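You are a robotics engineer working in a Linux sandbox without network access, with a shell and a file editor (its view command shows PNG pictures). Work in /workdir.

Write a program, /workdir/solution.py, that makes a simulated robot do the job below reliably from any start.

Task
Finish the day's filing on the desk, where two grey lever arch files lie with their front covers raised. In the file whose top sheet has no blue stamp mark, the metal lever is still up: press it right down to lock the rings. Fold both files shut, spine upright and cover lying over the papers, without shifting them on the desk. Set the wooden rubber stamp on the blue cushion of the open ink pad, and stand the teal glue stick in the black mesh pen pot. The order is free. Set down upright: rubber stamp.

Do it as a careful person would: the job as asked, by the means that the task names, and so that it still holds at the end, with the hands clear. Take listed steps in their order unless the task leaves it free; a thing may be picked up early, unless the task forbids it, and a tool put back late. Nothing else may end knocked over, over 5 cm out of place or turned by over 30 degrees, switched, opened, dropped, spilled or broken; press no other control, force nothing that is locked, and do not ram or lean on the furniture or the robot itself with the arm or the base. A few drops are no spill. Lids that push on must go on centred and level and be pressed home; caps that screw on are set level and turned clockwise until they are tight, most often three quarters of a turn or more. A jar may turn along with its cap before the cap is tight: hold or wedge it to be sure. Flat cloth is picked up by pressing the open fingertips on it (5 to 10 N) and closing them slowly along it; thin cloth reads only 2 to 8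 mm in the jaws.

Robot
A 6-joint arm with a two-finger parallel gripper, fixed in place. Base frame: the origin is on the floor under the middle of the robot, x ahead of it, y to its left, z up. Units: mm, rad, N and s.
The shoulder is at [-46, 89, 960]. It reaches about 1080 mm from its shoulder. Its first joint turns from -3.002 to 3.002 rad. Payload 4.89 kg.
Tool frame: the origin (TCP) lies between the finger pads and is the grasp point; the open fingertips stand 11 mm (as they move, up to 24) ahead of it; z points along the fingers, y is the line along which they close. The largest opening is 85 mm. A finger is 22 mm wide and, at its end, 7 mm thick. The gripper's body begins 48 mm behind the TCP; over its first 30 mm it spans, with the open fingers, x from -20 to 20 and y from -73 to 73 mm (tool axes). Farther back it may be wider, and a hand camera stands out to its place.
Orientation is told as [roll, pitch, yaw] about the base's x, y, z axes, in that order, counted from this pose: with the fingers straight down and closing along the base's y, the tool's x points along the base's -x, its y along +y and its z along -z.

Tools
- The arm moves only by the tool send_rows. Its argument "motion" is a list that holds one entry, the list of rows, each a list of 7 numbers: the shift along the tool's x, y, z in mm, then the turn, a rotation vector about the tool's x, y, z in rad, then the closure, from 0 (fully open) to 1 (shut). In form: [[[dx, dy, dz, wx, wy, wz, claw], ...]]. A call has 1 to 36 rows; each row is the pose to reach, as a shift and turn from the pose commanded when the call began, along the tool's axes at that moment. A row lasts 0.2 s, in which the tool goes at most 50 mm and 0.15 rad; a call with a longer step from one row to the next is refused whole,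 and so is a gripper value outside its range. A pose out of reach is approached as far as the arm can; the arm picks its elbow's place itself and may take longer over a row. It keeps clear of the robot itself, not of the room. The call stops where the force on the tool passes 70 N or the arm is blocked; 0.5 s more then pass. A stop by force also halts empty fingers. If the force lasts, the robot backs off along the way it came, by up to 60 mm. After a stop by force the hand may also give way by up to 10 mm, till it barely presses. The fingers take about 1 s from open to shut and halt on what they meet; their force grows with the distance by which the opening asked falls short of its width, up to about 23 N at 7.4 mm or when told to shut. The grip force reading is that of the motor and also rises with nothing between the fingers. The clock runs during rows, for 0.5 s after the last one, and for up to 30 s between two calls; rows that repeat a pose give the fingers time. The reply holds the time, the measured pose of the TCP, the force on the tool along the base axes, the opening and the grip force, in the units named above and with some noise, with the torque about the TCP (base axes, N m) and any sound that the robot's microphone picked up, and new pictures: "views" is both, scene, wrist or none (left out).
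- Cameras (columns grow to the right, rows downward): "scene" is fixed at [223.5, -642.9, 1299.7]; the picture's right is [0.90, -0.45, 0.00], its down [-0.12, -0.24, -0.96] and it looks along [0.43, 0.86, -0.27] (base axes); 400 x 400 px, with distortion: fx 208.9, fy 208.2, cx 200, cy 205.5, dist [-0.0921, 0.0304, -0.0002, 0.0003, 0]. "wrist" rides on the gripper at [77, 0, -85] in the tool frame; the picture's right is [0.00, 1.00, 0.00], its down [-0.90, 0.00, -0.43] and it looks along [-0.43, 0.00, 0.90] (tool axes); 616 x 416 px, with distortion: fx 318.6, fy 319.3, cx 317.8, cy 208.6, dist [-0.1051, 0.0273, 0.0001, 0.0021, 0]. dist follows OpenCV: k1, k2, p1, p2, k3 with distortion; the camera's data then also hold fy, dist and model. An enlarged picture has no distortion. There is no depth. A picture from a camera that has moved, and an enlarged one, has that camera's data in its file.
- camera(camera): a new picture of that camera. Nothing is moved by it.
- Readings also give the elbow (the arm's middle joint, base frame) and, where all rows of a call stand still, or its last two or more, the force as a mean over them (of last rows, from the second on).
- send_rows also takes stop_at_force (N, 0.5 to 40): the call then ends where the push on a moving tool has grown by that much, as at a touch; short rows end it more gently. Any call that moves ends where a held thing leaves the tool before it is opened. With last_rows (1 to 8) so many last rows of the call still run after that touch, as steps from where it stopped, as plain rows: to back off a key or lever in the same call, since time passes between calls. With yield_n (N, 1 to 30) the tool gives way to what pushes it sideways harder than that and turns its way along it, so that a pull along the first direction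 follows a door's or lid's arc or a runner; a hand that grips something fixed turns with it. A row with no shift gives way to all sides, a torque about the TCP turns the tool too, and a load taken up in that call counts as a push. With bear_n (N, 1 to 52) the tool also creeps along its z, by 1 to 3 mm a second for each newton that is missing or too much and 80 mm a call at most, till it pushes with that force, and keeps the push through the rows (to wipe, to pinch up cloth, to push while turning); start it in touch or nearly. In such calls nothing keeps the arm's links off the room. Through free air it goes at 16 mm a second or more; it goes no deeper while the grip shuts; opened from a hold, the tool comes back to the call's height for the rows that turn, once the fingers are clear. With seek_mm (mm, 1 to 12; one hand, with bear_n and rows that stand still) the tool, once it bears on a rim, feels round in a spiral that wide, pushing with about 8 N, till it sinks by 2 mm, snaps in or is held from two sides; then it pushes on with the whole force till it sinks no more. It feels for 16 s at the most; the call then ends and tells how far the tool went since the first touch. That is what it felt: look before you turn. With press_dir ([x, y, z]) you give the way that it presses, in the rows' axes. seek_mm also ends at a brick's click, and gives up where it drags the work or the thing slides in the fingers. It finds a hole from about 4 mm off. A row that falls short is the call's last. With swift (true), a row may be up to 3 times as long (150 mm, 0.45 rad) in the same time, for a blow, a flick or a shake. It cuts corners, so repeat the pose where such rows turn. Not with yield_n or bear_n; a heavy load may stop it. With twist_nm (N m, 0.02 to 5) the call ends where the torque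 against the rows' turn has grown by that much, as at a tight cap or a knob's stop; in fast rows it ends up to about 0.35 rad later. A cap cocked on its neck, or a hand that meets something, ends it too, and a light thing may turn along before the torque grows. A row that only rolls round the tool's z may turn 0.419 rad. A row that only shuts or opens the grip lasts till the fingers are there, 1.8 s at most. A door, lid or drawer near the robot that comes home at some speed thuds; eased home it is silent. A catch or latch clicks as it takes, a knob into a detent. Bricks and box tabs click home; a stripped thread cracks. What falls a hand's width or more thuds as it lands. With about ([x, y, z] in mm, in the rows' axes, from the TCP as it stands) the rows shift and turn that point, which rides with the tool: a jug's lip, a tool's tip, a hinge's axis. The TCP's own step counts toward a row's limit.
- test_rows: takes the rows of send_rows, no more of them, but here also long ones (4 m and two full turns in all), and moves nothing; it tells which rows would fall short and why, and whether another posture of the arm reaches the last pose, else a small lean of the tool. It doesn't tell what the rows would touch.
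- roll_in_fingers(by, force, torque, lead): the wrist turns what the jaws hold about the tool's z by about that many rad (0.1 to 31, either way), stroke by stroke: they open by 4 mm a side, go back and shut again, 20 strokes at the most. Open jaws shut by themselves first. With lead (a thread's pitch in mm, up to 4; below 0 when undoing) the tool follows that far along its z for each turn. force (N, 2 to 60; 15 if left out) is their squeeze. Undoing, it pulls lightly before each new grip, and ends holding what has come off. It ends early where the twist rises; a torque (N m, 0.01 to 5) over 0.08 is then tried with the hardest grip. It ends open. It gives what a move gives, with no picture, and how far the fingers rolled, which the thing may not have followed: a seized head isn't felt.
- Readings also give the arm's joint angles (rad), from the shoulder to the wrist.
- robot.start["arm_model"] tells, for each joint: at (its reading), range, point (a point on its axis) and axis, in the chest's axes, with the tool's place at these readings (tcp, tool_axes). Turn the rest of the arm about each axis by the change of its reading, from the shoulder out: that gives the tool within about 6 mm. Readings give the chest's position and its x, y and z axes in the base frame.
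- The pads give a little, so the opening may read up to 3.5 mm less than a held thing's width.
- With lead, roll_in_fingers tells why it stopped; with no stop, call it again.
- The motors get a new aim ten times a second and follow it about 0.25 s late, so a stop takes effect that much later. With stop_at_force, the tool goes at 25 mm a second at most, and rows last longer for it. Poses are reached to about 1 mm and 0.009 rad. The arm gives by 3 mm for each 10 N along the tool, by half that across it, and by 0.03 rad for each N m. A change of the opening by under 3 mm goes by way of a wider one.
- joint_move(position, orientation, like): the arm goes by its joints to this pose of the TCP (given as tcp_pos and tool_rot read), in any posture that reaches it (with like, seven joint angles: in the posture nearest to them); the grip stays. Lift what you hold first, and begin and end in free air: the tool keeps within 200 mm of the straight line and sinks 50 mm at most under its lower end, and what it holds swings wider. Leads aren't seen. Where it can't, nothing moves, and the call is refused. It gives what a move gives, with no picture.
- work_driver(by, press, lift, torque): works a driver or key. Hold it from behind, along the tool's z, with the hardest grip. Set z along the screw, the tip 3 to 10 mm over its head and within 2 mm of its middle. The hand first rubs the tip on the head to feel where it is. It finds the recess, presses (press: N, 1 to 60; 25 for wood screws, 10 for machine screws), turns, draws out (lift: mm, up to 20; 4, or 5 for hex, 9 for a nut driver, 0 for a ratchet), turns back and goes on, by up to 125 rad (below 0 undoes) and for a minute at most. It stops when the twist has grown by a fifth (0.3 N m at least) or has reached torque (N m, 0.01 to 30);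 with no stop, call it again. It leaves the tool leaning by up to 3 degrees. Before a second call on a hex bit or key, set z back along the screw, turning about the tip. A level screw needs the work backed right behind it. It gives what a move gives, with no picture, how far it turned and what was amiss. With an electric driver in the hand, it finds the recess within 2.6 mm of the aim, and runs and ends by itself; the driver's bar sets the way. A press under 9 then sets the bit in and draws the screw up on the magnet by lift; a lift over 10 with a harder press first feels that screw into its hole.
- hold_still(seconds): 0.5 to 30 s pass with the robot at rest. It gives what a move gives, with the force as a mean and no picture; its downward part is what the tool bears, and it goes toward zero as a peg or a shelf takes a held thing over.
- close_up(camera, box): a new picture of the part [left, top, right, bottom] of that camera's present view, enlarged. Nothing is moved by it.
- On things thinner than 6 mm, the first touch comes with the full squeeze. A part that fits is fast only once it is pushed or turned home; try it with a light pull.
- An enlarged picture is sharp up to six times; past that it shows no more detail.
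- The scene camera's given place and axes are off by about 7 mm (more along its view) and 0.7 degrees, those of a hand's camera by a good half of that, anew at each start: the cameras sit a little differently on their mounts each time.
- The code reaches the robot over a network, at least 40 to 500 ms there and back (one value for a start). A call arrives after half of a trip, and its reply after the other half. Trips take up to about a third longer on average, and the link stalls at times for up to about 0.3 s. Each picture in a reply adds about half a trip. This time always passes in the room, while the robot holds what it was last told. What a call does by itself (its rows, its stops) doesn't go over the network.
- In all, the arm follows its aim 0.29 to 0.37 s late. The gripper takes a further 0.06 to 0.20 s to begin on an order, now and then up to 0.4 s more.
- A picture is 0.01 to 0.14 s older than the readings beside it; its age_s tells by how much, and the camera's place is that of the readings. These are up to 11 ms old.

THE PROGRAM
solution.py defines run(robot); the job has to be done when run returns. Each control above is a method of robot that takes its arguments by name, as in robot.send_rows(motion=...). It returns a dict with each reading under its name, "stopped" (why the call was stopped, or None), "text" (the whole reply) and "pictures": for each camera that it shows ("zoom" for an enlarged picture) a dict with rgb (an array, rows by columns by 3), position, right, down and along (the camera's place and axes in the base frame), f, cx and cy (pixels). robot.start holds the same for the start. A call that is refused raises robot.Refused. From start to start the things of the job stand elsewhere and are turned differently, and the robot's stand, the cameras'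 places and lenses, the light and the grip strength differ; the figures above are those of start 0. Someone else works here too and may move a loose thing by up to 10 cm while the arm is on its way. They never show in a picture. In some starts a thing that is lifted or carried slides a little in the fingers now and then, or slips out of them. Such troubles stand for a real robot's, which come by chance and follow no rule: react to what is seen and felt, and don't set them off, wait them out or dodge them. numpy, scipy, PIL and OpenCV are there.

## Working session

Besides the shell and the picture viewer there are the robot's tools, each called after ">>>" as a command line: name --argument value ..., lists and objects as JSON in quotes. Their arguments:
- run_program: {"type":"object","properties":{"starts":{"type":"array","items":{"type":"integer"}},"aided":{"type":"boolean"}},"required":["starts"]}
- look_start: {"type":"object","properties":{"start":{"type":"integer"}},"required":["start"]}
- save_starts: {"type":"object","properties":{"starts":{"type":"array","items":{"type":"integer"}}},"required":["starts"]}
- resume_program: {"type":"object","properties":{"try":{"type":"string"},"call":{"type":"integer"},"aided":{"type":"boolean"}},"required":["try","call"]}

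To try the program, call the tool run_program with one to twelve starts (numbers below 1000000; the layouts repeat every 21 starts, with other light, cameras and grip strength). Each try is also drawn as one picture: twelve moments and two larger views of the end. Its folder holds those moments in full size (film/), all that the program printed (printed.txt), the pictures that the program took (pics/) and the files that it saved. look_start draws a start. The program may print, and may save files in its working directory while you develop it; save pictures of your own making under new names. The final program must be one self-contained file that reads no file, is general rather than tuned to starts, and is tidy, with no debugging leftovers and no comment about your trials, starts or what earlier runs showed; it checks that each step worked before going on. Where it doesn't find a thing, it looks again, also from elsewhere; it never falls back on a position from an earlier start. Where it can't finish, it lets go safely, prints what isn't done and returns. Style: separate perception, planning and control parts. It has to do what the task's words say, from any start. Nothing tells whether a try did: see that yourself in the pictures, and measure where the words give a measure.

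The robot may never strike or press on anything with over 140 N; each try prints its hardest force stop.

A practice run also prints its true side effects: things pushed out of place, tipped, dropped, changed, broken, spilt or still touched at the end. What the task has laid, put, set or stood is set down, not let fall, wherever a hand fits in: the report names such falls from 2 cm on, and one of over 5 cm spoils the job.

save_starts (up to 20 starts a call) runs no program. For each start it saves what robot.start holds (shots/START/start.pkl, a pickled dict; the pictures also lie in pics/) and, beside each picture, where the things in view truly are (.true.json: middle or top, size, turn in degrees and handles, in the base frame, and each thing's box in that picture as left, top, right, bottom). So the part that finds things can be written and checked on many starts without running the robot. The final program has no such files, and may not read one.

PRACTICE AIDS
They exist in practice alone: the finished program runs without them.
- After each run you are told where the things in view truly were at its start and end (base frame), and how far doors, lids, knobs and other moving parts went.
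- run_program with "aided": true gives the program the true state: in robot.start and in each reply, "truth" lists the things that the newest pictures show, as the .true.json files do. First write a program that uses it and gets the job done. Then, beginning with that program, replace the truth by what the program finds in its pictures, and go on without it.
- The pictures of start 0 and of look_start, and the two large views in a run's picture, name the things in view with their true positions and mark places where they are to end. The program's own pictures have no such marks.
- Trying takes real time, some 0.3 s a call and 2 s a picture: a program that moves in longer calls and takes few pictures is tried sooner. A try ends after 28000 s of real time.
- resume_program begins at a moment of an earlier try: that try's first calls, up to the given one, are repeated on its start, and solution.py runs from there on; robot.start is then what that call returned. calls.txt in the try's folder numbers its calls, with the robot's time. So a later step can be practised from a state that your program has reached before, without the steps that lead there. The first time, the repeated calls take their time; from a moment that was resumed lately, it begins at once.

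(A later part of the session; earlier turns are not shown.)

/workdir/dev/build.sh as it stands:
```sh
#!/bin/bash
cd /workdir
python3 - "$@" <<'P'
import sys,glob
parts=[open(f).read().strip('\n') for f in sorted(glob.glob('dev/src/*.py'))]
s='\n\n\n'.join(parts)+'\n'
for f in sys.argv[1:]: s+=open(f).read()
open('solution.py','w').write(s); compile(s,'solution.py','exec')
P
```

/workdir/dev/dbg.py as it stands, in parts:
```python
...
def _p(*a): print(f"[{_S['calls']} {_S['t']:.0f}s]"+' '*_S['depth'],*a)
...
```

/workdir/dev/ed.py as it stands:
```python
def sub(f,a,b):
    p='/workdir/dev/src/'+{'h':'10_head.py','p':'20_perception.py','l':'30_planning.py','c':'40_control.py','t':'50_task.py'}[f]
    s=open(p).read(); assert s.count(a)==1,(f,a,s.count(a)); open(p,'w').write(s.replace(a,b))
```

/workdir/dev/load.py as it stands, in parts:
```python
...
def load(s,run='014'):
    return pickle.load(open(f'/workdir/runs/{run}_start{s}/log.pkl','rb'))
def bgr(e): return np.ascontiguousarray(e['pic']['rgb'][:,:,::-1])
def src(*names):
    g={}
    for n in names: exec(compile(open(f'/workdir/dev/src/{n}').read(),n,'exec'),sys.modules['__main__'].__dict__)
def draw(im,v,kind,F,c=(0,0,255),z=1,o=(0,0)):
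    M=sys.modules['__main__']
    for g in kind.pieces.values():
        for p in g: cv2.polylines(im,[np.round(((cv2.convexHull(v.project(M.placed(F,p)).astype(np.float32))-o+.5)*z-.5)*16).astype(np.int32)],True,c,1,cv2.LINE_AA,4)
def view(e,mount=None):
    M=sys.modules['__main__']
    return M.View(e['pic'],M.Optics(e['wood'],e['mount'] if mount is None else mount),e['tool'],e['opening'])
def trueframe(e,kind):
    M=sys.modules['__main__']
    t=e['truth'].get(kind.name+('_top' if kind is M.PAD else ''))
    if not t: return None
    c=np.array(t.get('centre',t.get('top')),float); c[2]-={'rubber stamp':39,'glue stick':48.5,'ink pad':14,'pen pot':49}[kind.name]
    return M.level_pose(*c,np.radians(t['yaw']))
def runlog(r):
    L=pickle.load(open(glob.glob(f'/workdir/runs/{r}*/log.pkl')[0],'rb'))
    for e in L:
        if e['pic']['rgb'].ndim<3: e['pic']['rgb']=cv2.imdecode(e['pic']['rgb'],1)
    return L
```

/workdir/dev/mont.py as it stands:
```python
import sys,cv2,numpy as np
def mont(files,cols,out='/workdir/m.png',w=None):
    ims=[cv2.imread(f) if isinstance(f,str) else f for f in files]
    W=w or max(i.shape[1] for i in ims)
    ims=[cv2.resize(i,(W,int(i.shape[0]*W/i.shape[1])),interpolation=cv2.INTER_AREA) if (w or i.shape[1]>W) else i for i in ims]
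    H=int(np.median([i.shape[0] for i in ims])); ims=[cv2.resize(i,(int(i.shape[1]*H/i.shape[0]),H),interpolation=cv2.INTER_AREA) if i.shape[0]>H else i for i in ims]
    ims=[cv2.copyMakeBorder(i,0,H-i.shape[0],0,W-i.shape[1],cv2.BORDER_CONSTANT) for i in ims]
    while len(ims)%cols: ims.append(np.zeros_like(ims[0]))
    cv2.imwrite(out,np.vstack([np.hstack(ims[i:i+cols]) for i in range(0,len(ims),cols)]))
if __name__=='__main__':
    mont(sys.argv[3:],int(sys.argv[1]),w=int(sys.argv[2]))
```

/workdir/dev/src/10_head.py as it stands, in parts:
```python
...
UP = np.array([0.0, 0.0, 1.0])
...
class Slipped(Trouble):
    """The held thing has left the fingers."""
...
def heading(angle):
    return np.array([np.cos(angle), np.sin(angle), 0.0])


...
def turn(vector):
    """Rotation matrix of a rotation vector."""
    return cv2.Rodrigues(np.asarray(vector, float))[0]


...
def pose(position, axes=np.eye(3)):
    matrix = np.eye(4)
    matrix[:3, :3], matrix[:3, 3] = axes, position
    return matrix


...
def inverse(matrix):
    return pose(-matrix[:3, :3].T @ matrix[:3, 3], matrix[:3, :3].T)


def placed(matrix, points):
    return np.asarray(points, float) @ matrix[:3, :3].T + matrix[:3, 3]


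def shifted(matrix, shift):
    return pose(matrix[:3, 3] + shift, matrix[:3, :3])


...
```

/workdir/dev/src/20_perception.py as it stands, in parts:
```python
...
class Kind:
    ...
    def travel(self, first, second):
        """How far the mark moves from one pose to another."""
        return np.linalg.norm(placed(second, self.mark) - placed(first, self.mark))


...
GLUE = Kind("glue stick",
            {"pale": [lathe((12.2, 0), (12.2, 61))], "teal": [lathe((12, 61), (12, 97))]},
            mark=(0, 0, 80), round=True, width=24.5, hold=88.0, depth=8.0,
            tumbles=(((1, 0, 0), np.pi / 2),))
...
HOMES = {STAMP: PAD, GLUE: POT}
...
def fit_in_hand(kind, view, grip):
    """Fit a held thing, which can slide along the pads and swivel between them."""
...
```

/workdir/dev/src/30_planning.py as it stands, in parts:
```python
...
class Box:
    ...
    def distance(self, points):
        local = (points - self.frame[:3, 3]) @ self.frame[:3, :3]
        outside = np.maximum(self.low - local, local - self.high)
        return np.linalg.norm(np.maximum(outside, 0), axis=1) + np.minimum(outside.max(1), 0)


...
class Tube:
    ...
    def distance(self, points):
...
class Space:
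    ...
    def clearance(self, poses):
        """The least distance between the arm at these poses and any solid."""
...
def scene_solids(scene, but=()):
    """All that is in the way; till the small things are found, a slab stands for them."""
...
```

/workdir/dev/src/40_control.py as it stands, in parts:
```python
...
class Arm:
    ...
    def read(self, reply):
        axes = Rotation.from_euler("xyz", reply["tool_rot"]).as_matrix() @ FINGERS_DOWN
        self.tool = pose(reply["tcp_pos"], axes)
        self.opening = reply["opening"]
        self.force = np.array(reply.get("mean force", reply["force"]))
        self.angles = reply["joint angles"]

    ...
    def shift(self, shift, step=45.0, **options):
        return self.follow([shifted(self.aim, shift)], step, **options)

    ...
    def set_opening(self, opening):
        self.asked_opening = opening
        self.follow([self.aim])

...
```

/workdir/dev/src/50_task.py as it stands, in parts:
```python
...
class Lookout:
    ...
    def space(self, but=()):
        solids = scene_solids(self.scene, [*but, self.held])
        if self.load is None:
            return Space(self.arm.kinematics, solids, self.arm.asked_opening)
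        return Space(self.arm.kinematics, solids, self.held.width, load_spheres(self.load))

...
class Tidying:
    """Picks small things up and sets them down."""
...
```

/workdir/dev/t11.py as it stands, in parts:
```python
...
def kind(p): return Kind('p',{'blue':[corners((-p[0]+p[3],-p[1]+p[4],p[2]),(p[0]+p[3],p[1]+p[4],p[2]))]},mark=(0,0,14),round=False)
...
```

>>> run_program --starts '[12,45,46,49,50,52]' --aided true

```text
start 12: the program ran to its end; ended at 417 s after 241 calls; force stops 0; side effects: none; picture: runs/018_start12/film.png
truly, at the start (base frame, mm): voucher file spine middle [674.0, -164.0, 751.0], turned to 0.0 degrees (shut 90.0, open 0.0); bill file spine middle [674.0, 513.0, 751.0], turned to 0.0 degrees (shut 90.0, open 0.0); rubber stamp middle [619.0, -37.0, 789.0], turned -34.0 degrees; ink pad top [1006.0, 67.0, 764.0], turned 147.0 degrees; glue stick middle [605.0, -105.0, 798.0], turned 153.0 degrees; pen pot middle [561.0, 87.0, 799.0], turned -82.0 degrees; voucher file cover middle [670.0, -173.0, 887.0], turned to 108.0 degrees (shut 101.0, open 0.0)
truly, at the end (base frame, mm): voucher file spine middle [674.0, -200.0, 787.0], turned to 91.0 degrees (shut 90.0, open 0.0); bill file spine middle [674.0, 475.0, 787.0], turned to 92.2 degrees (shut 90.0, open 0.0); rubber stamp middle [1004.0, 65.0, 803.0], turned -34.0 degrees; ink pad top [1006.0, 67.0, 764.0], turned 147.0 degrees; glue stick middle [562.0, 86.0, 802.0], turned 168.0 degrees; pen pot middle [561.0, 87.0, 799.0], turned -83.0 degrees
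truly, parts that move: voucher file spine turns from 90 (shut) to 0 (open) degrees: 0 at the start, 0 to 91 on the way, 91 at the end; bill file spine turns from 90 (shut) to 0 (open) degrees: 0 at the start, 0 to 92.2 on the way, 92.2 at the end; voucher file cover turns from 101 (shut) to 0 (open) degrees: 108 at the start, 102.5 to 108 on the way, 102.5 at the end; voucher file lever turns from 0 (shut) to 68 (open) degrees: 68 at the start, -0 to 68 on the way, -0 at the end; voucher file arches turns from 0 (shut) to 25 (open) degrees: 24 at the start, -0 to 24 on the way, -0 at the end; bill file cover turns from 101 (shut) to 0 (open) degrees: 108 at the start, 100.6 to 108 on the way, 100.6 at the end; bill file arches turns from 0 (shut) to 25 (open) degrees: -0 at the start, -0 to -0 on the way, -0 at the end; bill file lever turns from 0 (shut) to 68 (open) degrees: -0 at the start, -0 to -0 on the way, -0 at the end

start 45: the program ran to its end; ended at 489 s after 244 calls; force stops 0; side effects: none; picture: runs/018_start45/film.png
truly, at the start (base frame, mm): voucher file spine middle [627.0, 467.0, 751.0], turned to 0.0 degrees (shut 90.0, open 0.0); bill file spine middle [140.0, 954.0, 751.0], turned to 0.0 degrees (shut 90.0, open 0.0); rubber stamp middle [440.0, 515.0, 789.0], turned -152.0 degrees; ink pad top [609.0, 644.0, 764.0], turned -31.0 degrees; glue stick middle [406.0, 564.0, 798.0], turned 94.0 degrees; pen pot middle [584.0, 837.0, 799.0], turned -71.0 degrees; voucher file cover middle [631.0, 458.0, 887.0], turned to 108.0 degrees (shut 101.0, open 0.0); voucher file arches middle [658.0, 431.0, 789.0], turned to 24.0 degrees (shut 0.0, open 25.0)
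truly, at the end (base frame, mm): voucher file spine middle [656.0, 444.0, 787.0], turned to 92.1 degrees (shut 90.0, open 0.0); bill file spine middle [167.0, 930.0, 787.0], turned to 92.1 degrees (shut 90.0, open 0.0); rubber stamp middle [608.0, 644.0, 803.0], turned 150.0 degrees; ink pad top [609.0, 644.0, 764.0], turned -31.0 degrees; glue stick middle [586.0, 840.0, 802.0], turned 93.0 degrees; pen pot middle [584.0, 837.0, 799.0], turned -71.0 degrees; ink pad middle [628.0, 675.0, 758.0], turned -31.0 degrees; bill file cover middle [264.0, 827.0, 789.0], turned to 100.7 degrees (shut 101.0, open 0.0)
truly, parts that move: voucher file spine turns from 90 (shut) to 0 (open) degrees: 0 at the start, 0 to 92.1 on the way, 92.1 at the end; bill file spine turns from 90 (shut) to 0 (open) degrees: 0 at the start, 0 to 92.1 on the way, 92.1 at the end; voucher file cover turns from 101 (shut) to 0 (open) degrees: 108 at the start, 101.4 to 108 on the way, 101.4 at the end; voucher file arches turns from 0 (shut) to 25 (open) degrees: 24 at the start, -0 to 24 on the way, -0 at the end; voucher file lever turns from 0 (shut) to 68 (open) degrees: 68 at the start, -0 to 68 on the way, -0 at the end; bill file cover turns from 101 (shut) to 0 (open) degrees: 108 at the start, 100.7 to 108 on the way, 100.7 at the end; bill file arches turns from 0 (shut) to 25 (open) degrees: -0 at the start, -0 to -0 on the way, -0 at the end; bill file lever turns from 0 (shut) to 68 (open) degrees: -0 at the start, -0 to -0 on the way, -0 at the end

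start 46: the program ran to its end; ended at 414 s after 241 calls; force stops 0; side effects: none; picture: runs/018_start46/film.png
truly, at the start (base frame, mm): voucher file lever middle [771.0, -189.0, 814.0], turned to 68.0 degrees (shut 0.0, open 68.0); voucher file spine middle [774.0, -114.0, 751.0], turned to 0.0 degrees (shut 90.0, open 0.0); bill file spine middle [774.0, 601.0, 751.0], turned to 0.0 degrees (shut 90.0, open 0.0); rubber stamp middle [687.0, 16.0, 789.0], turned 88.0 degrees; ink pad top [843.0, 38.0, 764.0], turned 99.0 degrees; glue stick middle [666.0, 210.0, 798.0], turned -172.0 degrees; pen pot middle [1039.0, 85.0, 799.0], turned -61.0 degrees; voucher file cover middle [770.0, -123.0, 887.0], turned to 108.0 degrees (shut 101.0, open 0.0); voucher file arches middle [770.0, -161.0, 789.0], turned to 24.0 degrees (shut 0.0, open 25.0); voucher file middle [770.0, -291.0, 776.0], turned -90.0 degrees; cash voucher middle [769.0, -288.0, 753.0], its own corners [[620.0, -193.0, 753.0], [621.0, -403.0, 753.0], [918.0, -402.0, 753.0], [917.0, -192.0, 753.0]], 100% lying open; cash voucher middle [772.0, -287.0, 753.0], its own corners [[625.0, -190.0, 753.0], [622.0, -400.0, 753.0], [919.0, -404.0, 753.0], [922.0, -194.0, 753.0]], 100% lying open; cash voucher middle [775.0, -290.0, 754.0], its own corners [[629.0, -193.0, 753.0], [626.0, -403.0, 753.0], [923.0, -407.0, 753.0], [926.0, -197.0, 753.0]], 100% lying open
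truly, at the end (base frame, mm): voucher file spine middle [775.0, -151.0, 787.0], turned to 91.0 degrees (shut 90.0, open 0.0); bill file spine middle [775.0, 563.0, 787.0], turned to 92.0 degrees (shut 90.0, open 0.0); rubber stamp middle [843.0, 38.0, 803.0], turned 100.0 degrees; ink pad top [843.0, 38.0, 764.0], turned 99.0 degrees; glue stick middle [1039.0, 86.0, 802.0], turned 174.0 degrees; pen pot middle [1039.0, 85.0, 799.0], turned -61.0 degrees; ink pad middle [807.0, 33.0, 758.0], turned 99.0 degrees
truly, parts that move: voucher file lever turns from 0 (shut) to 68 (open) degrees: 68 at the start, -0 to 68 on the way, -0 at the end; voucher file spine turns from 90 (shut) to 0 (open) degrees: 0 at the start, 0 to 91 on the way, 91 at the end; bill file spine turns from 90 (shut) to 0 (open) degrees: 0 at the start, 0 to 92.1 on the way, 92 at the end; voucher file cover turns from 101 (shut) to 0 (open) degrees: 108 at the start, 102.2 to 108 on the way, 102.5 at the end; voucher file arches turns from 0 (shut) to 25 (open) degrees: 24 at the start, -0 to 24 on the way, -0 at the end; bill file cover turns from 101 (shut) to 0 (open) degrees: 108 at the start, 100.7 to 108 on the way, 100.8 at the end; bill file arches turns from 0 (shut) to 25 (open) degrees: -0 at the start, -0 to -0 on the way, -0 at the end; bill file lever turns from 0 (shut) to 68 (open) degrees: -0 at the start, -0 to -0 on the way, -0 at the end

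start 49: the program ran to its end; ended at 390 s after 253 calls; force stops 0; side effects: none; picture: runs/018_start49/film.png
truly, at the start (base frame, mm): voucher file lever middle [482.0, -608.0, 814.0], turned to 68.0 degrees (shut 0.0, open 68.0); voucher file spine middle [538.0, -557.0, 751.0], turned to 0.0 degrees (shut 90.0, open 0.0); bill file spine middle [1030.0, -64.0, 751.0], turned to 0.0 degrees (shut 90.0, open 0.0); rubber stamp middle [588.0, -415.0, 789.0], turned 59.0 degrees; ink pad top [673.0, -442.0, 764.0], turned -133.0 degrees; glue stick middle [728.0, -276.0, 798.0], turned -71.0 degrees; pen pot middle [878.0, -516.0, 799.0], turned -4.0 degrees; voucher file cover middle [528.0, -561.0, 887.0], turned to 108.0 degrees (shut 101.0, open 0.0); voucher file arches middle [502.0, -587.0, 789.0], turned to 24.0 degrees (shut 0.0, open 25.0); voucher file middle [410.0, -679.0, 776.0], turned -135.0 degrees; cash voucher middle [411.0, -676.0, 753.0], its own corners [[373.0, -504.0, 753.0], [225.0, -653.0, 753.0], [436.0, -862.0, 753.0], [584.0, -713.0, 753.0]], 100% lying open; cash voucher middle [414.0, -678.0, 753.0], its own corners [[379.0, -505.0, 753.0], [228.0, -651.0, 753.0], [435.0, -865.0, 753.0], [586.0, -718.0, 753.0]], 100% lying open; cash voucher middle [414.0, -682.0, 754.0], its own corners [[380.0, -510.0, 753.0], [229.0, -656.0, 753.0], [436.0, -869.0, 753.0], [587.0, -723.0, 753.0]], 100% lying open; ink pad middle [699.0, -467.0, 758.0], turned -133.0 degrees
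truly, at the end (base frame, mm): voucher file spine middle [513.0, -585.0, 786.0], turned to 93.3 degrees (shut 90.0, open 0.0); bill file spine middle [1006.0, -91.0, 787.0], turned to 90.9 degrees (shut 90.0, open 0.0); rubber stamp middle [674.0, -442.0, 803.0], turned 47.0 degrees; ink pad top [673.0, -442.0, 764.0], turned -133.0 degrees; glue stick middle [879.0, -515.0, 802.0], turned -86.0 degrees; pen pot middle [878.0, -516.0, 799.0], turned -4.0 degrees; ink pad middle [699.0, -467.0, 758.0], turned -133.0 degrees
truly, parts that move: voucher file lever turns from 0 (shut) to 68 (open) degrees: 68 at the start, -0 to 68 on the way, -0 at the end; voucher file spine turns from 90 (shut) to 0 (open) degrees: 0 at the start, 0 to 93.6 on the way, 93.3 at the end; bill file spine turns from 90 (shut) to 0 (open) degrees: 0 at the start, 0 to 91.7 on the way, 90.9 at the end; voucher file cover turns from 101 (shut) to 0 (open) degrees: 108 at the start, 99.8 to 108 on the way, 100.2 at the end; voucher file arches turns from 0 (shut) to 25 (open) degrees: 24 at the start, -0 to 24 on the way, -0 at the end; bill file cover turns from 101 (shut) to 0 (open) degrees: 108 at the start, 101.1 to 108 on the way, 101.9 at the end; bill file lever turns from 0 (shut) to 68 (open) degrees: -0 at the start, -0 to -0 on the way, -0 at the end; bill file arches turns from 0 (shut) to 25 (open) degrees: -0 at the start, -0 to -0 on the way, -0 at the end

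start 50: the program ran to its end; ended at 361 s after 241 calls; force stops 0; side effects: none; picture: runs/018_start50/film.png
truly, at the start (base frame, mm): voucher file spine middle [628.0, 467.0, 751.0], turned to 0.0 degrees (shut 90.0, open 0.0); bill file spine middle [195.0, 899.0, 751.0], turned to 0.0 degrees (shut 90.0, open 0.0); rubber stamp middle [500.0, 449.0, 789.0], turned 18.0 degrees; ink pad top [573.0, 641.0, 764.0], turned -165.0 degrees; glue stick middle [470.0, 674.0, 798.0], turned -117.0 degrees; pen pot middle [665.0, 761.0, 799.0], turned 82.0 degrees; voucher file cover middle [632.0, 457.0, 887.0], turned to 108.0 degrees (shut 101.0, open 0.0)
truly, at the end (base frame, mm): voucher file spine middle [654.0, 443.0, 787.0], turned to 91.0 degrees (shut 90.0, open 0.0); bill file spine middle [222.0, 875.0, 787.0], turned to 91.4 degrees (shut 90.0, open 0.0); rubber stamp middle [575.0, 642.0, 803.0], turned 17.0 degrees; ink pad top [573.0, 641.0, 764.0], turned -166.0 degrees; glue stick middle [666.0, 762.0, 802.0], turned -117.0 degrees; pen pot middle [665.0, 761.0, 799.0], turned 82.0 degrees; ink pad middle [582.0, 606.0, 758.0], turned -166.0 degrees
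truly, parts that move: voucher file spine turns from 90 (shut) to 0 (open) degrees: 0 at the start, 0 to 91 on the way, 91 at the end; bill file spine turns from 90 (shut) to 0 (open) degrees: 0 at the start, 0 to 91.5 on the way, 91.4 at the end; voucher file cover turns from 101 (shut) to 0 (open) degrees: 108 at the start, 102.5 to 108 on the way, 102.5 at the end; voucher file lever turns from 0 (shut) to 68 (open) degrees: 68 at the start, -0 to 68 on the way, -0 at the end; bill file cover turns from 101 (shut) to 0 (open) degrees: 108 at the start, 101.3 to 108 on the way, 101.4 at the end; bill file arches turns from 0 (shut) to 25 (open) degrees: -0 at the start, -0 to -0 on the way, -0 at the end; bill file lever turns from 0 (shut) to 68 (open) degrees: -0 at the start, -0 to -0 on the way, -0 at the end; voucher file arches turns from 0 (shut) to 25 (open) degrees: 24 at the start, -0 to 24 on the way, -0 at the end

start 52: the program ran to its end; ended at 398 s after 242 calls; force stops 0; side effects: none; picture: runs/018_start52/film.png
truly, at the start (base frame, mm): voucher file spine middle [628.0, 467.0, 751.0], turned to 0.0 degrees (shut 90.0, open 0.0); bill file spine middle [201.0, 894.0, 751.0], turned to 0.0 degrees (shut 90.0, open 0.0); rubber stamp middle [412.0, 496.0, 789.0], turned 149.0 degrees; ink pad top [580.0, 557.0, 764.0], turned -45.0 degrees; glue stick middle [490.0, 506.0, 798.0], turned -106.0 degrees; pen pot middle [489.0, 646.0, 799.0], turned -48.0 degrees; bill file cover middle [205.0, 884.0, 888.0], turned to 108.0 degrees (shut 101.0, open 0.0)
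truly, at the end (base frame, mm): voucher file spine middle [656.0, 442.0, 787.0], turned to 91.3 degrees (shut 90.0, open 0.0); bill file spine middle [228.0, 870.0, 787.0], turned to 91.3 degrees (shut 90.0, open 0.0); rubber stamp middle [578.0, 558.0, 803.0], turned 137.0 degrees; ink pad top [580.0, 557.0, 764.0], turned -45.0 degrees; glue stick middle [490.0, 648.0, 802.0], turned -91.0 degrees; pen pot middle [489.0, 646.0, 799.0], turned -48.0 degrees; ink pad middle [605.0, 582.0, 758.0], turned -45.0 degrees; bill file cover middle [325.0, 767.0, 789.0], turned to 101.5 degrees (shut 101.0, open 0.0); stamped bill middle [323.0, 758.0, 753.0], its own corners [[147.0, 737.0, 753.0], [285.0, 586.0, 753.0], [488.0, 781.0, 753.0], [360.0, 931.0, 753.0]], 100% lying open; bill file middle [324.0, 768.0, 776.0], turned -45.0 degrees
truly, parts that move: voucher file spine turns from 90 (shut) to 0 (open) degrees: 0 at the start, 0 to 91.6 on the way, 91.3 at the end; bill file spine turns from 90 (shut) to 0 (open) degrees: 0 at the start, 0 to 91.3 on the way, 91.3 at the end; bill file cover turns from 101 (shut) to 0 (open) degrees: 108 at the start, 101.5 to 108 on the way, 101.5 at the end; voucher file lever turns from 0 (shut) to 68 (open) degrees: 68 at the start, -0 to 68 on the way, -0 at the end; bill file arches turns from 0 (shut) to 25 (open) degrees: -0 at the start, -0 to -0 on the way, -0 at the end; bill file lever turns from 0 (shut) to 68 (open) degrees: -0 at the start, -0 to -0 on the way, -0 at the end; voucher file cover turns from 101 (shut) to 0 (open) degrees: 108 at the start, 101.8 to 108 on the way, 102.3 at the end; voucher file arches turns from 0 (shut) to 25 (open) degrees: 24 at the start, -0 to 24 on the way, -0 at the end
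```

```bash
cd /workdir/dev; cat > t12.py <<'P'
import pickle,glob,sys,numpy as np
for d in sorted(sum([glob.glob(f'/workdir/runs/{a}*') for a in sys.argv[1:]],[])):
    try: L=pickle.load(open(d+'/log.pkl','rb'))
    except Exception: continue
    out=''
    for n in ('rubber stamp','glue stick','ink pad_top','pen pot'):
        prev=None
        for e in L:
            t=e['truth'].get(n)
            if e['held']==n: break
            if not t: continue
            c=np.array(t.get('centre',t.get('top')))
            if prev is not None and np.linalg.norm(c-prev)>2.5: out+=f' {n} moved {c-prev} by call {e["call"]};'
            prev=c
    tr=open(d+'/trace.txt').read()
    print(d[14:],out,'SLID',tr.count('SLID'),'False',tr.count('False'),'thud',tr.count('thud'),'search',tr.count('search'),'heights',[l.split()[-1] for l in tr.split('\n') if 'height' in l])
P
python3 t12.py 016 017 018; grep -h -B1 SLID ../runs/017*/trace.txt ../runs/018*/trace.txt | cut -c1-200
```

```text
016_start1  SLID 0 False 0 thud 0 search 4 heights ['72.3', '41.2', '71.6', '43.4']
016_start5  SLID 1 False 0 thud 0 search 4 heights ['72.4', '41.2', '71.3', '51.2', '41.9']
016_start6  SLID 0 False 0 thud 0 search 4 heights ['72.3', '41.8', '71.2', '52.5', '42.6']
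017_start0  SLID 0 False 0 thud 0 search 4 heights ['72.1', '41.4', '71.5', '43.0']
017_start12  SLID 0 False 73 thud 0 search 53 heights ['72.2', '41.7', '71.4', '42.5']
017_start13  SLID 0 False 0 thud 0 search 4 heights ['72.0', '42.8', '71.4', '42.9']
017_start19  SLID 1 False 0 thud 0 search 4 heights ['72.1', '41.5', '71.7', '43.3']
017_start2  SLID 0 False 0 thud 0 search 4 heights ['71.6', '40.9', '71.4', '42.8']
017_start9  SLID 0 False 0 thud 0 search 4 heights ['72.2', '41.2', '71.2', '43.0']
018_start12  SLID 0 False 0 thud 0 search 4 heights ['72.2', '41.1', '71.7', '42.9']
018_start45  SLID 1 False 0 thud 0 search 4 heights ['72.5', '42.6', '71.5', '42.7']
018_start46  SLID 1 False 0 thud 0 search 4 heights ['72.3', '41.0', '71.3', '42.8']
018_start49  SLID 0 False 0 thud 0 search 4 heights ['71.7', '42.3', '71.9', '55.7', '42.8']
018_start50  SLID 0 False 0 thud 0 search 4 heights ['71.8', '41.4', '71.5', '42.8']
018_start52  SLID 0 False 0 thud 0 search 4 heights ['72.4', '41.9', '71.9', '42.4']
[199 355s]    in hand q0.99 s0.8 hold[ 3.1   0.82 10.69] turn[-0.82  0.47 -1.1 ] centre[637.45 819.61 917.8 ] [637.3 818.5 869.3] y14 t1 true [637.0, 822.0, 913.0] y-35.0 t1
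[199 355s]    grip SLID centre [637.07 819.99 917.42] [637.1 819.4 868.9] y14 t1
--
[202 414s]    in hand q0.98 s0.9 hold[ 2.22 -0.69 11.34] turn[-1.37  0.38 -0.44] centre[583.72 838.62 918.34] [583.8 838.5 869.8] y0 t0 true [585.0, 838.0, 913.0] y94.0 t1
[202 414s]    grip SLID centre [584.56 837.4  916.8 ] [584.3 836.2 868.3] y-0 t1
--
[199 352s]    in hand q0.99 s0.8 hold[ 3.47  1.27 11.28] turn[ 0.41 -0.39 -1.52] centre[1038.12   82.95  918.14] [1036.5   82.1  869.7] y-17 t2 true [1040.0, 86.0, 913.0] y173.0 t1
[199 352s]    grip SLID centre [1039.29   84.79  917.3 ] [1039.6   85.   868.8] y-16 t0
```

```bash
cd /workdir/dev; cat > t13.py <<'P'
from load import *
src('10_head.py','20_perception.py')
ims=[]
for r in ('018_start45','018_start46'):
    L=runlog(r); E=[e for e in L if e['held']==GLUE.name][:2]
    for e in E:
        v=view(e); F=trueframe(e,GLUE); s=fit_in_hand(GLUE,v,inverse(v.tool)@F); o=np.array([258,190]); cr=np.s_[190:350,258:378]
        a=cv2.resize(cv2.convertScaleAbs(bgr(e)[cr],alpha=1.5),None,fx=2.5,fy=2.5,interpolation=cv2.INTER_CUBIC)
        m=np.dstack([v.colours['pale'],v.colours['teal'],0.6*(1-v.clear)])[cr]
        b=cv2.resize((m*255).astype(np.uint8),None,fx=2.5,fy=2.5); draw(b,v,GLUE,s.frame,(255,255,255),2.5,o); draw(a,v,GLUE,F,(0,0,255),2.5,o)
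        ims.append(np.hstack([a,b]))
mont(ims,2)
P
python3 t13.py
```

```text
(no output)
```

View /workdir/m.png

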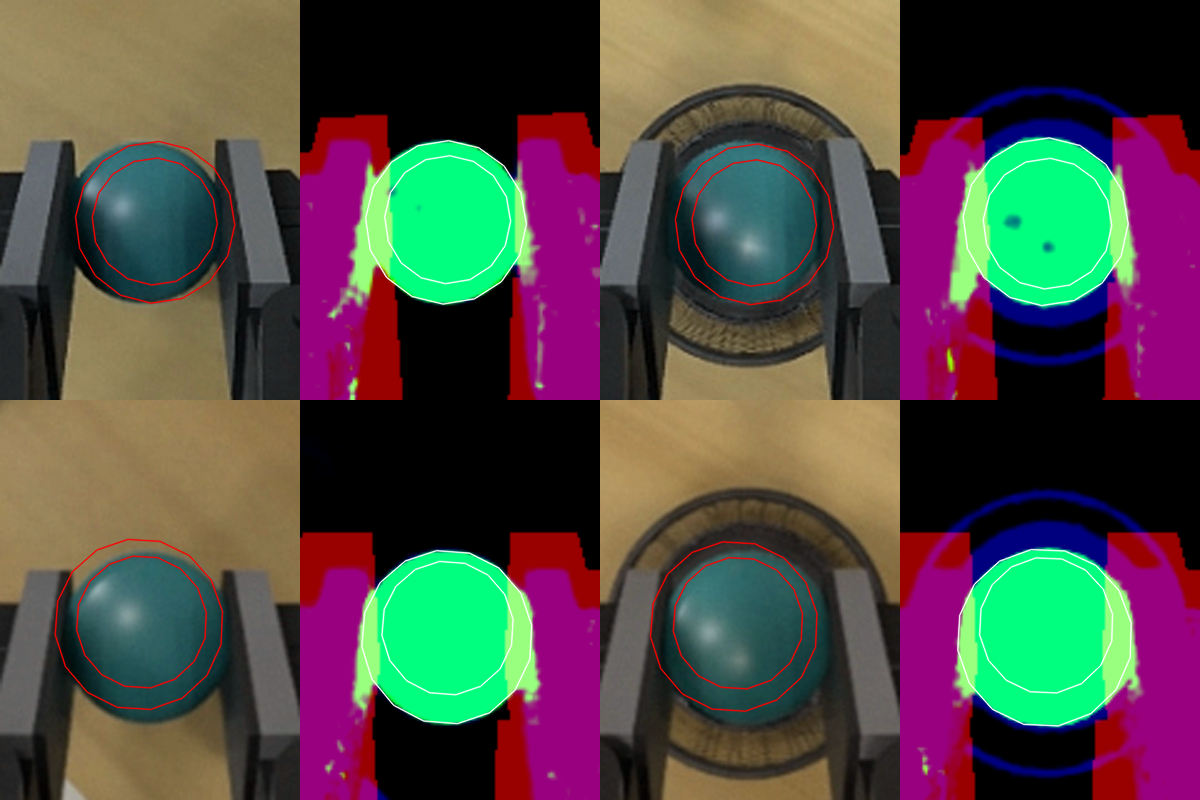

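```bash
cd /workdir/dev; python3 - <<'P'
from ed import sub
sub('p','self.kind.travel(self.seen, seen) > 4.0','self.kind.travel(self.seen, seen) > 7.0')
sub('t','shifted(tool, 10.0 * UP)], 5.0','shifted(tool, 13.0 * UP)], 5.0')
P
cat > inject.py <<'P'


# ---- development fault injection
_MODE=dict(move=True,drop=True)
_rng=np.random.default_rng(); _done=set()
def _once(k):
    if k in _done: return False
    _done.add(k); return True
def _mislead(scene,kind):
    for _ in range(50):
        d=_rng.uniform(30,100)*heading(_rng.uniform(0,6.28)); F=shifted(scene.things[kind],d)
        P=placed(F,kind.points); sol=scene_solids(scene,but=[kind])[1:]
        if min(s.distance(P).min() for s in sol)>10 and placed(inverse(scene.desk.frame),P)[:,0].min()>scene.desk.low[0]:
            scene.things[kind]=F; _p('INJECT move',kind.name,d); return
_pu=Tidying.pick_up
def _pick(self,kind):
    if _MODE['move'] and _once(('m',kind)): _mislead(self.lookout.scene,kind)
    return _pu(self,kind)
Tidying.pick_up=_pick
_ca=Tidying.carry
def _carry(self,kind,home=True):
    sc,arm=self.lookout.scene,self.arm
    if _MODE['drop'] and _once(('d',kind)):
        sp=self.lookout.space(); to=sc.things[HOMES[kind]][:3,3]-arm.aim[:3,3]; to[2]=0
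        for _ in range(50):
            g=shifted(arm.aim,to*_rng.uniform(0,.7)+_rng.uniform(0,80)*UP); g=pose(g[:3,3],g[:3,:3]@turn([0,_rng.uniform(-.5,.5),0]))
            if sp.clearance([g])>10: break
        arm.travel(sp,[[g]],25.0); _p('INJECT drop',kind.name,(g@self.lookout.load.grip)[:3,3])
        arm.asked_opening=kind.width+20
        with contextlib.suppress(Trouble): arm.shift(10*UP)
        arm.set_opening(0.0); raise Slipped('injected')
    if _MODE['move'] and _once(('h',kind)): _mislead(sc,HOMES[kind])
    return _ca(self,kind,home)
Tidying.carry=_carry
P
./build.sh dev/dbg.py dev/inject.py
```

```text
(no output)
```

>>> run_program --starts '[53,56,57,58]' --aided true

```text
start 53: the program ran to its end; ended at 649 s after 402 calls; force stops 0; side effects: none; picture: runs/019_start53/film.png
truly, at the start (base frame, mm): voucher file lever middle [447.0, -714.0, 814.0], turned to 68.0 degrees (shut 0.0, open 68.0); voucher file spine middle [502.0, -663.0, 751.0], turned to 0.0 degrees (shut 90.0, open 0.0); bill file spine middle [979.0, -186.0, 751.0], turned to 0.0 degrees (shut 90.0, open 0.0); rubber stamp middle [547.0, -449.0, 789.0], turned 13.0 degrees; ink pad top [590.0, -613.0, 764.0], turned -32.0 degrees; glue stick middle [707.0, -509.0, 798.0], turned -123.0 degrees; pen pot middle [778.0, -693.0, 799.0], turned 78.0 degrees
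truly, at the end (base frame, mm): voucher file spine middle [478.0, -690.0, 787.0], turned to 91.0 degrees (shut 90.0, open 0.0); bill file spine middle [955.0, -214.0, 787.0], turned to 92.0 degrees (shut 90.0, open 0.0); rubber stamp middle [593.0, -613.0, 803.0], turned -33.0 degrees; ink pad top [590.0, -613.0, 764.0], turned -33.0 degrees; glue stick middle [667.0, -601.0, 771.0], turned -137.0 degrees; pen pot middle [778.0, -693.0, 799.0], turned 78.0 degrees; ink pad middle [610.0, -583.0, 758.0], turned -33.0 degrees; voucher file arches middle [458.0, -704.0, 787.0], turned to -0.0 degrees (shut 0.0, open 25.0); voucher file cover middle [376.0, -786.0, 788.0], turned to 102.5 degrees (shut 101.0, open 0.0)
truly, parts that move: voucher file lever turns from 0 (shut) to 68 (open) degrees: 68 at the start, -0 to 68 on the way, -0 at the end; voucher file spine turns from 90 (shut) to 0 (open) degrees: 0 at the start, 0 to 91 on the way, 91 at the end; bill file spine turns from 90 (shut) to 0 (open) degrees: 0 at the start, 0 to 92.1 on the way, 92 at the end; bill file cover turns from 101 (shut) to 0 (open) degrees: 108 at the start, 100.7 to 108 on the way, 100.8 at the end; bill file arches turns from 0 (shut) to 25 (open) degrees: -0 at the start, -0 to -0 on the way, -0 at the end; bill file lever turns from 0 (shut) to 68 (open) degrees: -0 at the start, -0 to -0 on the way, -0 at the end; voucher file cover turns from 101 (shut) to 0 (open) degrees: 108 at the start, 102.1 to 108 on the way, 102.5 at the end; voucher file arches turns from 0 (shut) to 25 (open) degrees: 24 at the start, -0 to 24 on the way, -0 at the end
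[151 290s]   TROUBLE pick_up something has been moved
[151 290s]  TROUBLE put_away something has been moved
[185 337s]  TROUBLE put_away injected
[258 446s]   TROUBLE pick_up something has been moved
[258 446s]  TROUBLE put_away something has been moved
[300 511s]  TROUBLE put_away injected
[326 546s]   TROUBLE pick_up no clear way was found
[326 546s]  TROUBLE put_away no clear way was found
[337 561s]   TROUBLE pick_up no clear way was found
[337 561s]  TROUBLE put_away no clear way was found
[348 575s]   TROUBLE pick_up no clear way was found
[348 575s]  TROUBLE put_away no clear way was found
[359 590s]   TROUBLE pick_up no clear way was found
[359 590s]  TROUBLE put_away no clear way was found
[370 604s]   TROUBLE pick_up no clear way was found
[370 604s]  TROUBLE put_away no clear way was found
[381 619s]   TROUBLE pick_up no clear way was found
[381 619s]  TROUBLE put_away no clear way was found
Not done: putting the glue stick to the pen pot (no clear way was found)

start 56: the program ran to its end; ended at 701 s after 482 calls; force stops 0; side effects: stamp tipped; picture: runs/019_start56/film.png
truly, at the start (base frame, mm): voucher file spine middle [774.0, -64.0, 751.0], turned to 0.0 degrees (shut 90.0, open 0.0); bill file spine middle [774.0, 653.0, 751.0], turned to 0.0 degrees (shut 90.0, open 0.0); rubber stamp middle [687.0, 57.0, 789.0], turned 143.0 degrees; ink pad top [916.0, 51.0, 764.0], turned -76.0 degrees; glue stick middle [692.0, 235.0, 798.0], turned 124.0 degrees; pen pot middle [987.0, 221.0, 799.0], turned 171.0 degrees; voucher file cover middle [770.0, -73.0, 887.0], turned to 108.0 degrees (shut 101.0, open 0.0); voucher file middle [770.0, -240.0, 776.0], turned -90.0 degrees; cash voucher middle [769.0, -238.0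, 753.0], its own corners [[620.0, -143.0, 753.0], [621.0, -353.0, 753.0], [918.0, -352.0, 753.0], [917.0, -142.0, 753.0]], 100% lying open; cash voucher middle [772.0, -237.0, 753.0], its own corners [[625.0, -139.0, 753.0], [622.0, -349.0, 753.0], [919.0, -354.0, 753.0], [922.0, -144.0, 753.0]], 100% lying open; cash voucher middle [775.0, -239.0, 754.0], its own corners [[629.0, -142.0, 753.0], [626.0, -352.0, 753.0], [923.0, -357.0, 753.0], [926.0, -147.0, 753.0]], 100% lying open
truly, at the end (base frame, mm): voucher file spine middle [776.0, -101.0, 787.0], turned to 91.0 degrees (shut 90.0, open 0.0); bill file spine middle [776.0, 617.0, 787.0], turned to 90.9 degrees (shut 90.0, open 0.0); rubber stamp middle [784.0, -52.0, 766.0], turned 105.0 degrees; ink pad top [917.0, 51.0, 764.0], turned -75.0 degrees; glue stick middle [981.0, 212.0, 802.0], turned -81.0 degrees; pen pot middle [987.0, 220.0, 799.0], turned 171.0 degrees; ink pad middle [952.0, 60.0, 758.0], turned -75.0 degrees
truly, parts that move: voucher file spine turns from 90 (shut) to 0 (open) degrees: 0 at the start, 0 to 91.2 on the way, 91 at the end; bill file spine turns from 90 (shut) to 0 (open) degrees: 0 at the start, 0 to 90.9 on the way, 90.9 at the end; voucher file cover turns from 101 (shut) to 0 (open) degrees: 108 at the start, 101.6 to 108 on the way, 102.5 at the end; voucher file lever turns from 0 (shut) to 68 (open) degrees: 68 at the start, -0 to 68 on the way, -0 at the end; bill file cover turns from 101 (shut) to 0 (open) degrees: 108 at the start, 101.9 to 108 on the way, 101.9 at the end; bill file arches turns from 0 (shut) to 25 (open) degrees: -0 at the start, -0 to -0 on the way, -0 at the end; bill file lever turns from 0 (shut) to 68 (open) degrees: -0 at the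 start, -0 to -0 on the way, -0 at the end; voucher file arches turns from 0 (shut) to 25 (open) degrees: 24 at the start, -0 to 24 on the way, -0 at the end
[154 276s]   TROUBLE pick_up something has been moved
[154 276s]  TROUBLE put_away something has been moved
[188 318s]  TROUBLE put_away injected
[262 403s]   TROUBLE pick_up something has been moved
[262 403s]  TROUBLE put_away something has been moved
[281 425s]   TROUBLE pick_up no clear way was found
[281 425s]  TROUBLE put_away no clear way was found
[292 438s]   TROUBLE pick_up no clear way was found
[292 438s]  TROUBLE put_away no clear way was found
[303 450s]   TROUBLE pick_up no clear way was found
[303 450s]  TROUBLE put_away no clear way was found
[314 463s]   TROUBLE pick_up no clear way was found
[314 463s]  TROUBLE put_away no clear way was found
[325 475s]   TROUBLE pick_up no clear way was found
[325 475s]  TROUBLE put_away no clear way was found
[341 500s]   TROUBLE pick_up something has been moved
[341 500s]  TROUBLE put_away something has been moved
[377 559s]  TROUBLE put_away injected
[444 649s]    TROUBLE set_down the glue stick met something on its way down
[444 649s]   TROUBLE carry the glue stick met something on its way down
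[444 649s]  TROUBLE put_away the glue stick met something on its way down
Not done: putting the rubber stamp to the ink pad (no clear way was found)

start 57: the program ran to its end; ended at 617 s after 448 calls; force stops 0; side effects: none; picture: runs/019_start57/film.png
truly, at the start (base frame, mm): voucher file spine middle [431.0, -663.0, 751.0], turned to 0.0 degrees (shut 90.0, open 0.0); bill file spine middle [856.0, -238.0, 751.0], turned to 0.0 degrees (shut 90.0, open 0.0); rubber stamp middle [468.0, -516.0, 789.0], turned 77.0 degrees; ink pad top [713.0, -725.0, 764.0], turned 16.0 degrees; glue stick middle [552.0, -439.0, 798.0], turned -111.0 degrees; pen pot middle [579.0, -590.0, 799.0], turned -62.0 degrees
truly, at the end (base frame, mm): voucher file spine middle [407.0, -690.0, 787.0], turned to 91.0 degrees (shut 90.0, open 0.0); bill file spine middle [833.0, -266.0, 787.0], turned to 91.4 degrees (shut 90.0, open 0.0); rubber stamp middle [472.0, -627.0, 789.0], turned -120.0 degrees; ink pad top [713.0, -725.0, 764.0], turned 16.0 degrees; glue stick middle [603.0, -514.0, 763.0], turned -138.0 degrees; pen pot middle [579.0, -590.0, 799.0], turned -62.0 degrees; bill file cover middle [730.0, -363.0, 789.0], turned to 101.4 degrees (shut 101.0, open 0.0); bill file arches middle [813.0, -280.0, 787.0], turned to -0.0 degrees (shut 0.0, open 25.0); bill file middle [731.0, -362.0, 776.0], turned -135.0 degrees
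truly, parts that move: voucher file spine turns from 90 (shut) to 0 (open) degrees: 0 at the start, 0 to 91 on the way, 91 at the end; bill file spine turns from 90 (shut) to 0 (open) degrees: 0 at the start, 0 to 91.5 on the way, 91.4 at the end; bill file cover turns from 101 (shut) to 0 (open) degrees: 108 at the start, 101.3 to 108 on the way, 101.4 at the end; bill file arches turns from 0 (shut) to 25 (open) degrees: -0 at the start, -0 to -0 on the way, -0 at the end; bill file lever turns from 0 (shut) to 68 (open) degrees: -0 at the start, -0 to -0 on the way, -0 at the end; voucher file cover turns from 101 (shut) to 0 (open) degrees: 108 at the start, 102.2 to 108 on the way, 102.5 at the end; voucher file arches turns from 0 (shut) to 25 (open) degrees: 24 at the start, -0 to 24 on the way, -0 at the end; voucher file lever turns from 0 (shut) to 68 (open) degrees: 68 at the start, -0 to 68 on the way, -0 at the end
[151 277s]   TROUBLE pick_up something has been moved
[151 277s]  TROUBLE put_away something has been moved
[186 329s]  TROUBLE put_away injected
[226 378s]   TROUBLE carry no clear way was found
[226 378s]  TROUBLE put_away no clear way was found
[235 378s]   TROUBLE carry no clear way was found
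[235 378s]  TROUBLE put_away no clear way was found
[244 378s]   TROUBLE carry no clear way was found
[244 378s]  TROUBLE put_away no clear way was found
[253 378s]   TROUBLE carry no clear way was found
[253 378s]  TROUBLE put_away no clear way was found
[262 378s]   TROUBLE carry no clear way was found
[262 378s]  TROUBLE put_away no clear way was found
[271 378s]   TROUBLE carry no clear way was found
[271 378s]  TROUBLE put_away no clear way was found
[327 472s]   TROUBLE pick_up something has been moved
[327 472s]  TROUBLE put_away something has been moved
[361 514s]  TROUBLE put_away injected
[380 537s]   TROUBLE pick_up no clear way was found
[380 537s]  TROUBLE put_away no clear way was found
[391 549s]   TROUBLE pick_up no clear way was found
[391 549s]  TROUBLE put_away no clear way was found
[402 561s]   TROUBLE pick_up no clear way was found
[402 561s]  TROUBLE put_away no clear way was found
[413 574s]   TROUBLE pick_up no clear way was found
[413 574s]  TROUBLE put_away no clear way was found
[424 586s]   TROUBLE pick_up no clear way was found
[424 586s]  TROUBLE put_away no clear way was found
[435 599s]   TROUBLE pick_up no clear way was found
[435 599s]  TROUBLE put_away no clear way was found
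Not done: putting the rubber stamp to the ink pad (no clear way was found)
Not done: putting the glue stick to the pen pot (no clear way was found)

start 58: the program ran to its end; ended at 618 s after 459 calls; force stops 0; side effects: none; picture: runs/019_start58/film.png
truly, at the start (base frame, mm): voucher file spine middle [674.0, -164.0, 751.0], turned to 0.0 degrees (shut 90.0, open 0.0); bill file spine middle [674.0, 512.0, 751.0], turned to 0.0 degrees (shut 90.0, open 0.0); rubber stamp middle [617.0, 56.0, 789.0], turned 20.0 degrees; ink pad top [726.0, -20.0, 764.0], turned 3.0 degrees; glue stick middle [551.0, -67.0, 798.0], turned -53.0 degrees; pen pot middle [903.0, -31.0, 799.0], turned -109.0 degrees; voucher file cover middle [670.0, -173.0, 887.0], turned to 108.0 degrees (shut 101.0, open 0.0); stamped bill middle [663.0, 330.0, 753.0], its own corners [[524.0, 438.0, 753.0], [515.0, 234.0, 753.0], [797.0, 229.0, 753.0], [811.0, 427.0, 753.0]], 100% lying open; filed bill middle [665.0, 340.0, 753.0], its own corners [[524.0, 438.0, 753.0], [517.0, 232.0, 753.0], [805.0, 222.0, 753.0], [812.0, 428.0, 753.0]], 100% lying open; ink pad middle [724.0, 16.0, 758.0], turned 3.0 degrees; bill file middle [670.0, 335.0, 776.0], turned -90.0 degrees; bill file cover middle [670.0, 502.0, 888.0], turned to 108.0 degrees (shut 101.0, open 0.0)
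truly, at the end (base frame, mm): voucher file spine middle [674.0, -200.0, 787.0], turned to 91.0 degrees (shut 90.0, open 0.0); bill file spine middle [676.0, 473.0, 787.0], turned to 92.2 degrees (shut 90.0, open 0.0); rubber stamp middle [804.0, 107.0, 791.0], turned -6.0 degrees; ink pad top [726.0, -21.0, 764.0], turned 2.0 degrees; glue stick middle [909.0, -35.0, 802.0], turned 64.0 degrees; pen pot middle [903.0, -31.0, 799.0], turned -109.0 degrees; ink pad middle [724.0, 15.0, 758.0], turned 2.0 degrees
truly, parts that move: voucher file spine turns from 90 (shut) to 0 (open) degrees: 0 at the start, 0 to 91 on the way, 91 at the end; bill file spine turns from 90 (shut) to 0 (open) degrees: 0 at the start, 0 to 92.2 on the way, 92.2 at the end; voucher file cover turns from 101 (shut) to 0 (open) degrees: 108 at the start, 102.5 to 108 on the way, 102.5 at the end; bill file cover turns from 101 (shut) to 0 (open) degrees: 108 at the start, 100.6 to 108 on the way, 100.6 at the end; voucher file lever turns from 0 (shut) to 68 (open) degrees: 68 at the start, -0 to 68 on the way, -0 at the end; bill file arches turns from 0 (shut) to 25 (open) degrees: -0 at the start, -0 to -0 on the way, -0 at the end; bill file lever turns from 0 (shut) to 68 (open) degrees: -0 at the start, -0 to -0 on the way, -0 at the end; voucher file arches turns from 0 (shut) to 25 (open) degrees: 24 at the start, -0 to 24 on the way, -0 at the end
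[151 267s]   TROUBLE pick_up something has been moved
[151 267s]  TROUBLE put_away something has been moved
[185 308s]  TROUBLE put_away injected
[224 348s]   TROUBLE carry no clear way was found
[224 348s]  TROUBLE put_away no clear way was found
[233 348s]   TROUBLE carry no clear way was found
[233 348s]  TROUBLE put_away no clear way was found
[242 348s]   TROUBLE carry no clear way was found
[242 348s]  TROUBLE put_away no clear way was found
[251 348s]   TROUBLE carry no clear way was found
[251 348s]  TROUBLE put_away no clear way was found
[260 348s]   TROUBLE carry no clear way was found
[260 348s]  TROUBLE put_away no clear way was found
[269 348s]   TROUBLE carry no clear way was found
[269 348s]  TROUBLE put_away no clear way was found
[276 370s]   TROUBLE set_down the rubber stamp met something on its way down
[276 370s]  TROUBLE carry the rubber stamp met something on its way down
[311 414s]   TROUBLE pick_up something has been moved
[311 414s]  TROUBLE put_away something has been moved
[345 457s]  TROUBLE put_away injected
Not done: putting the rubber stamp to the ink pad (no clear way was found)
```

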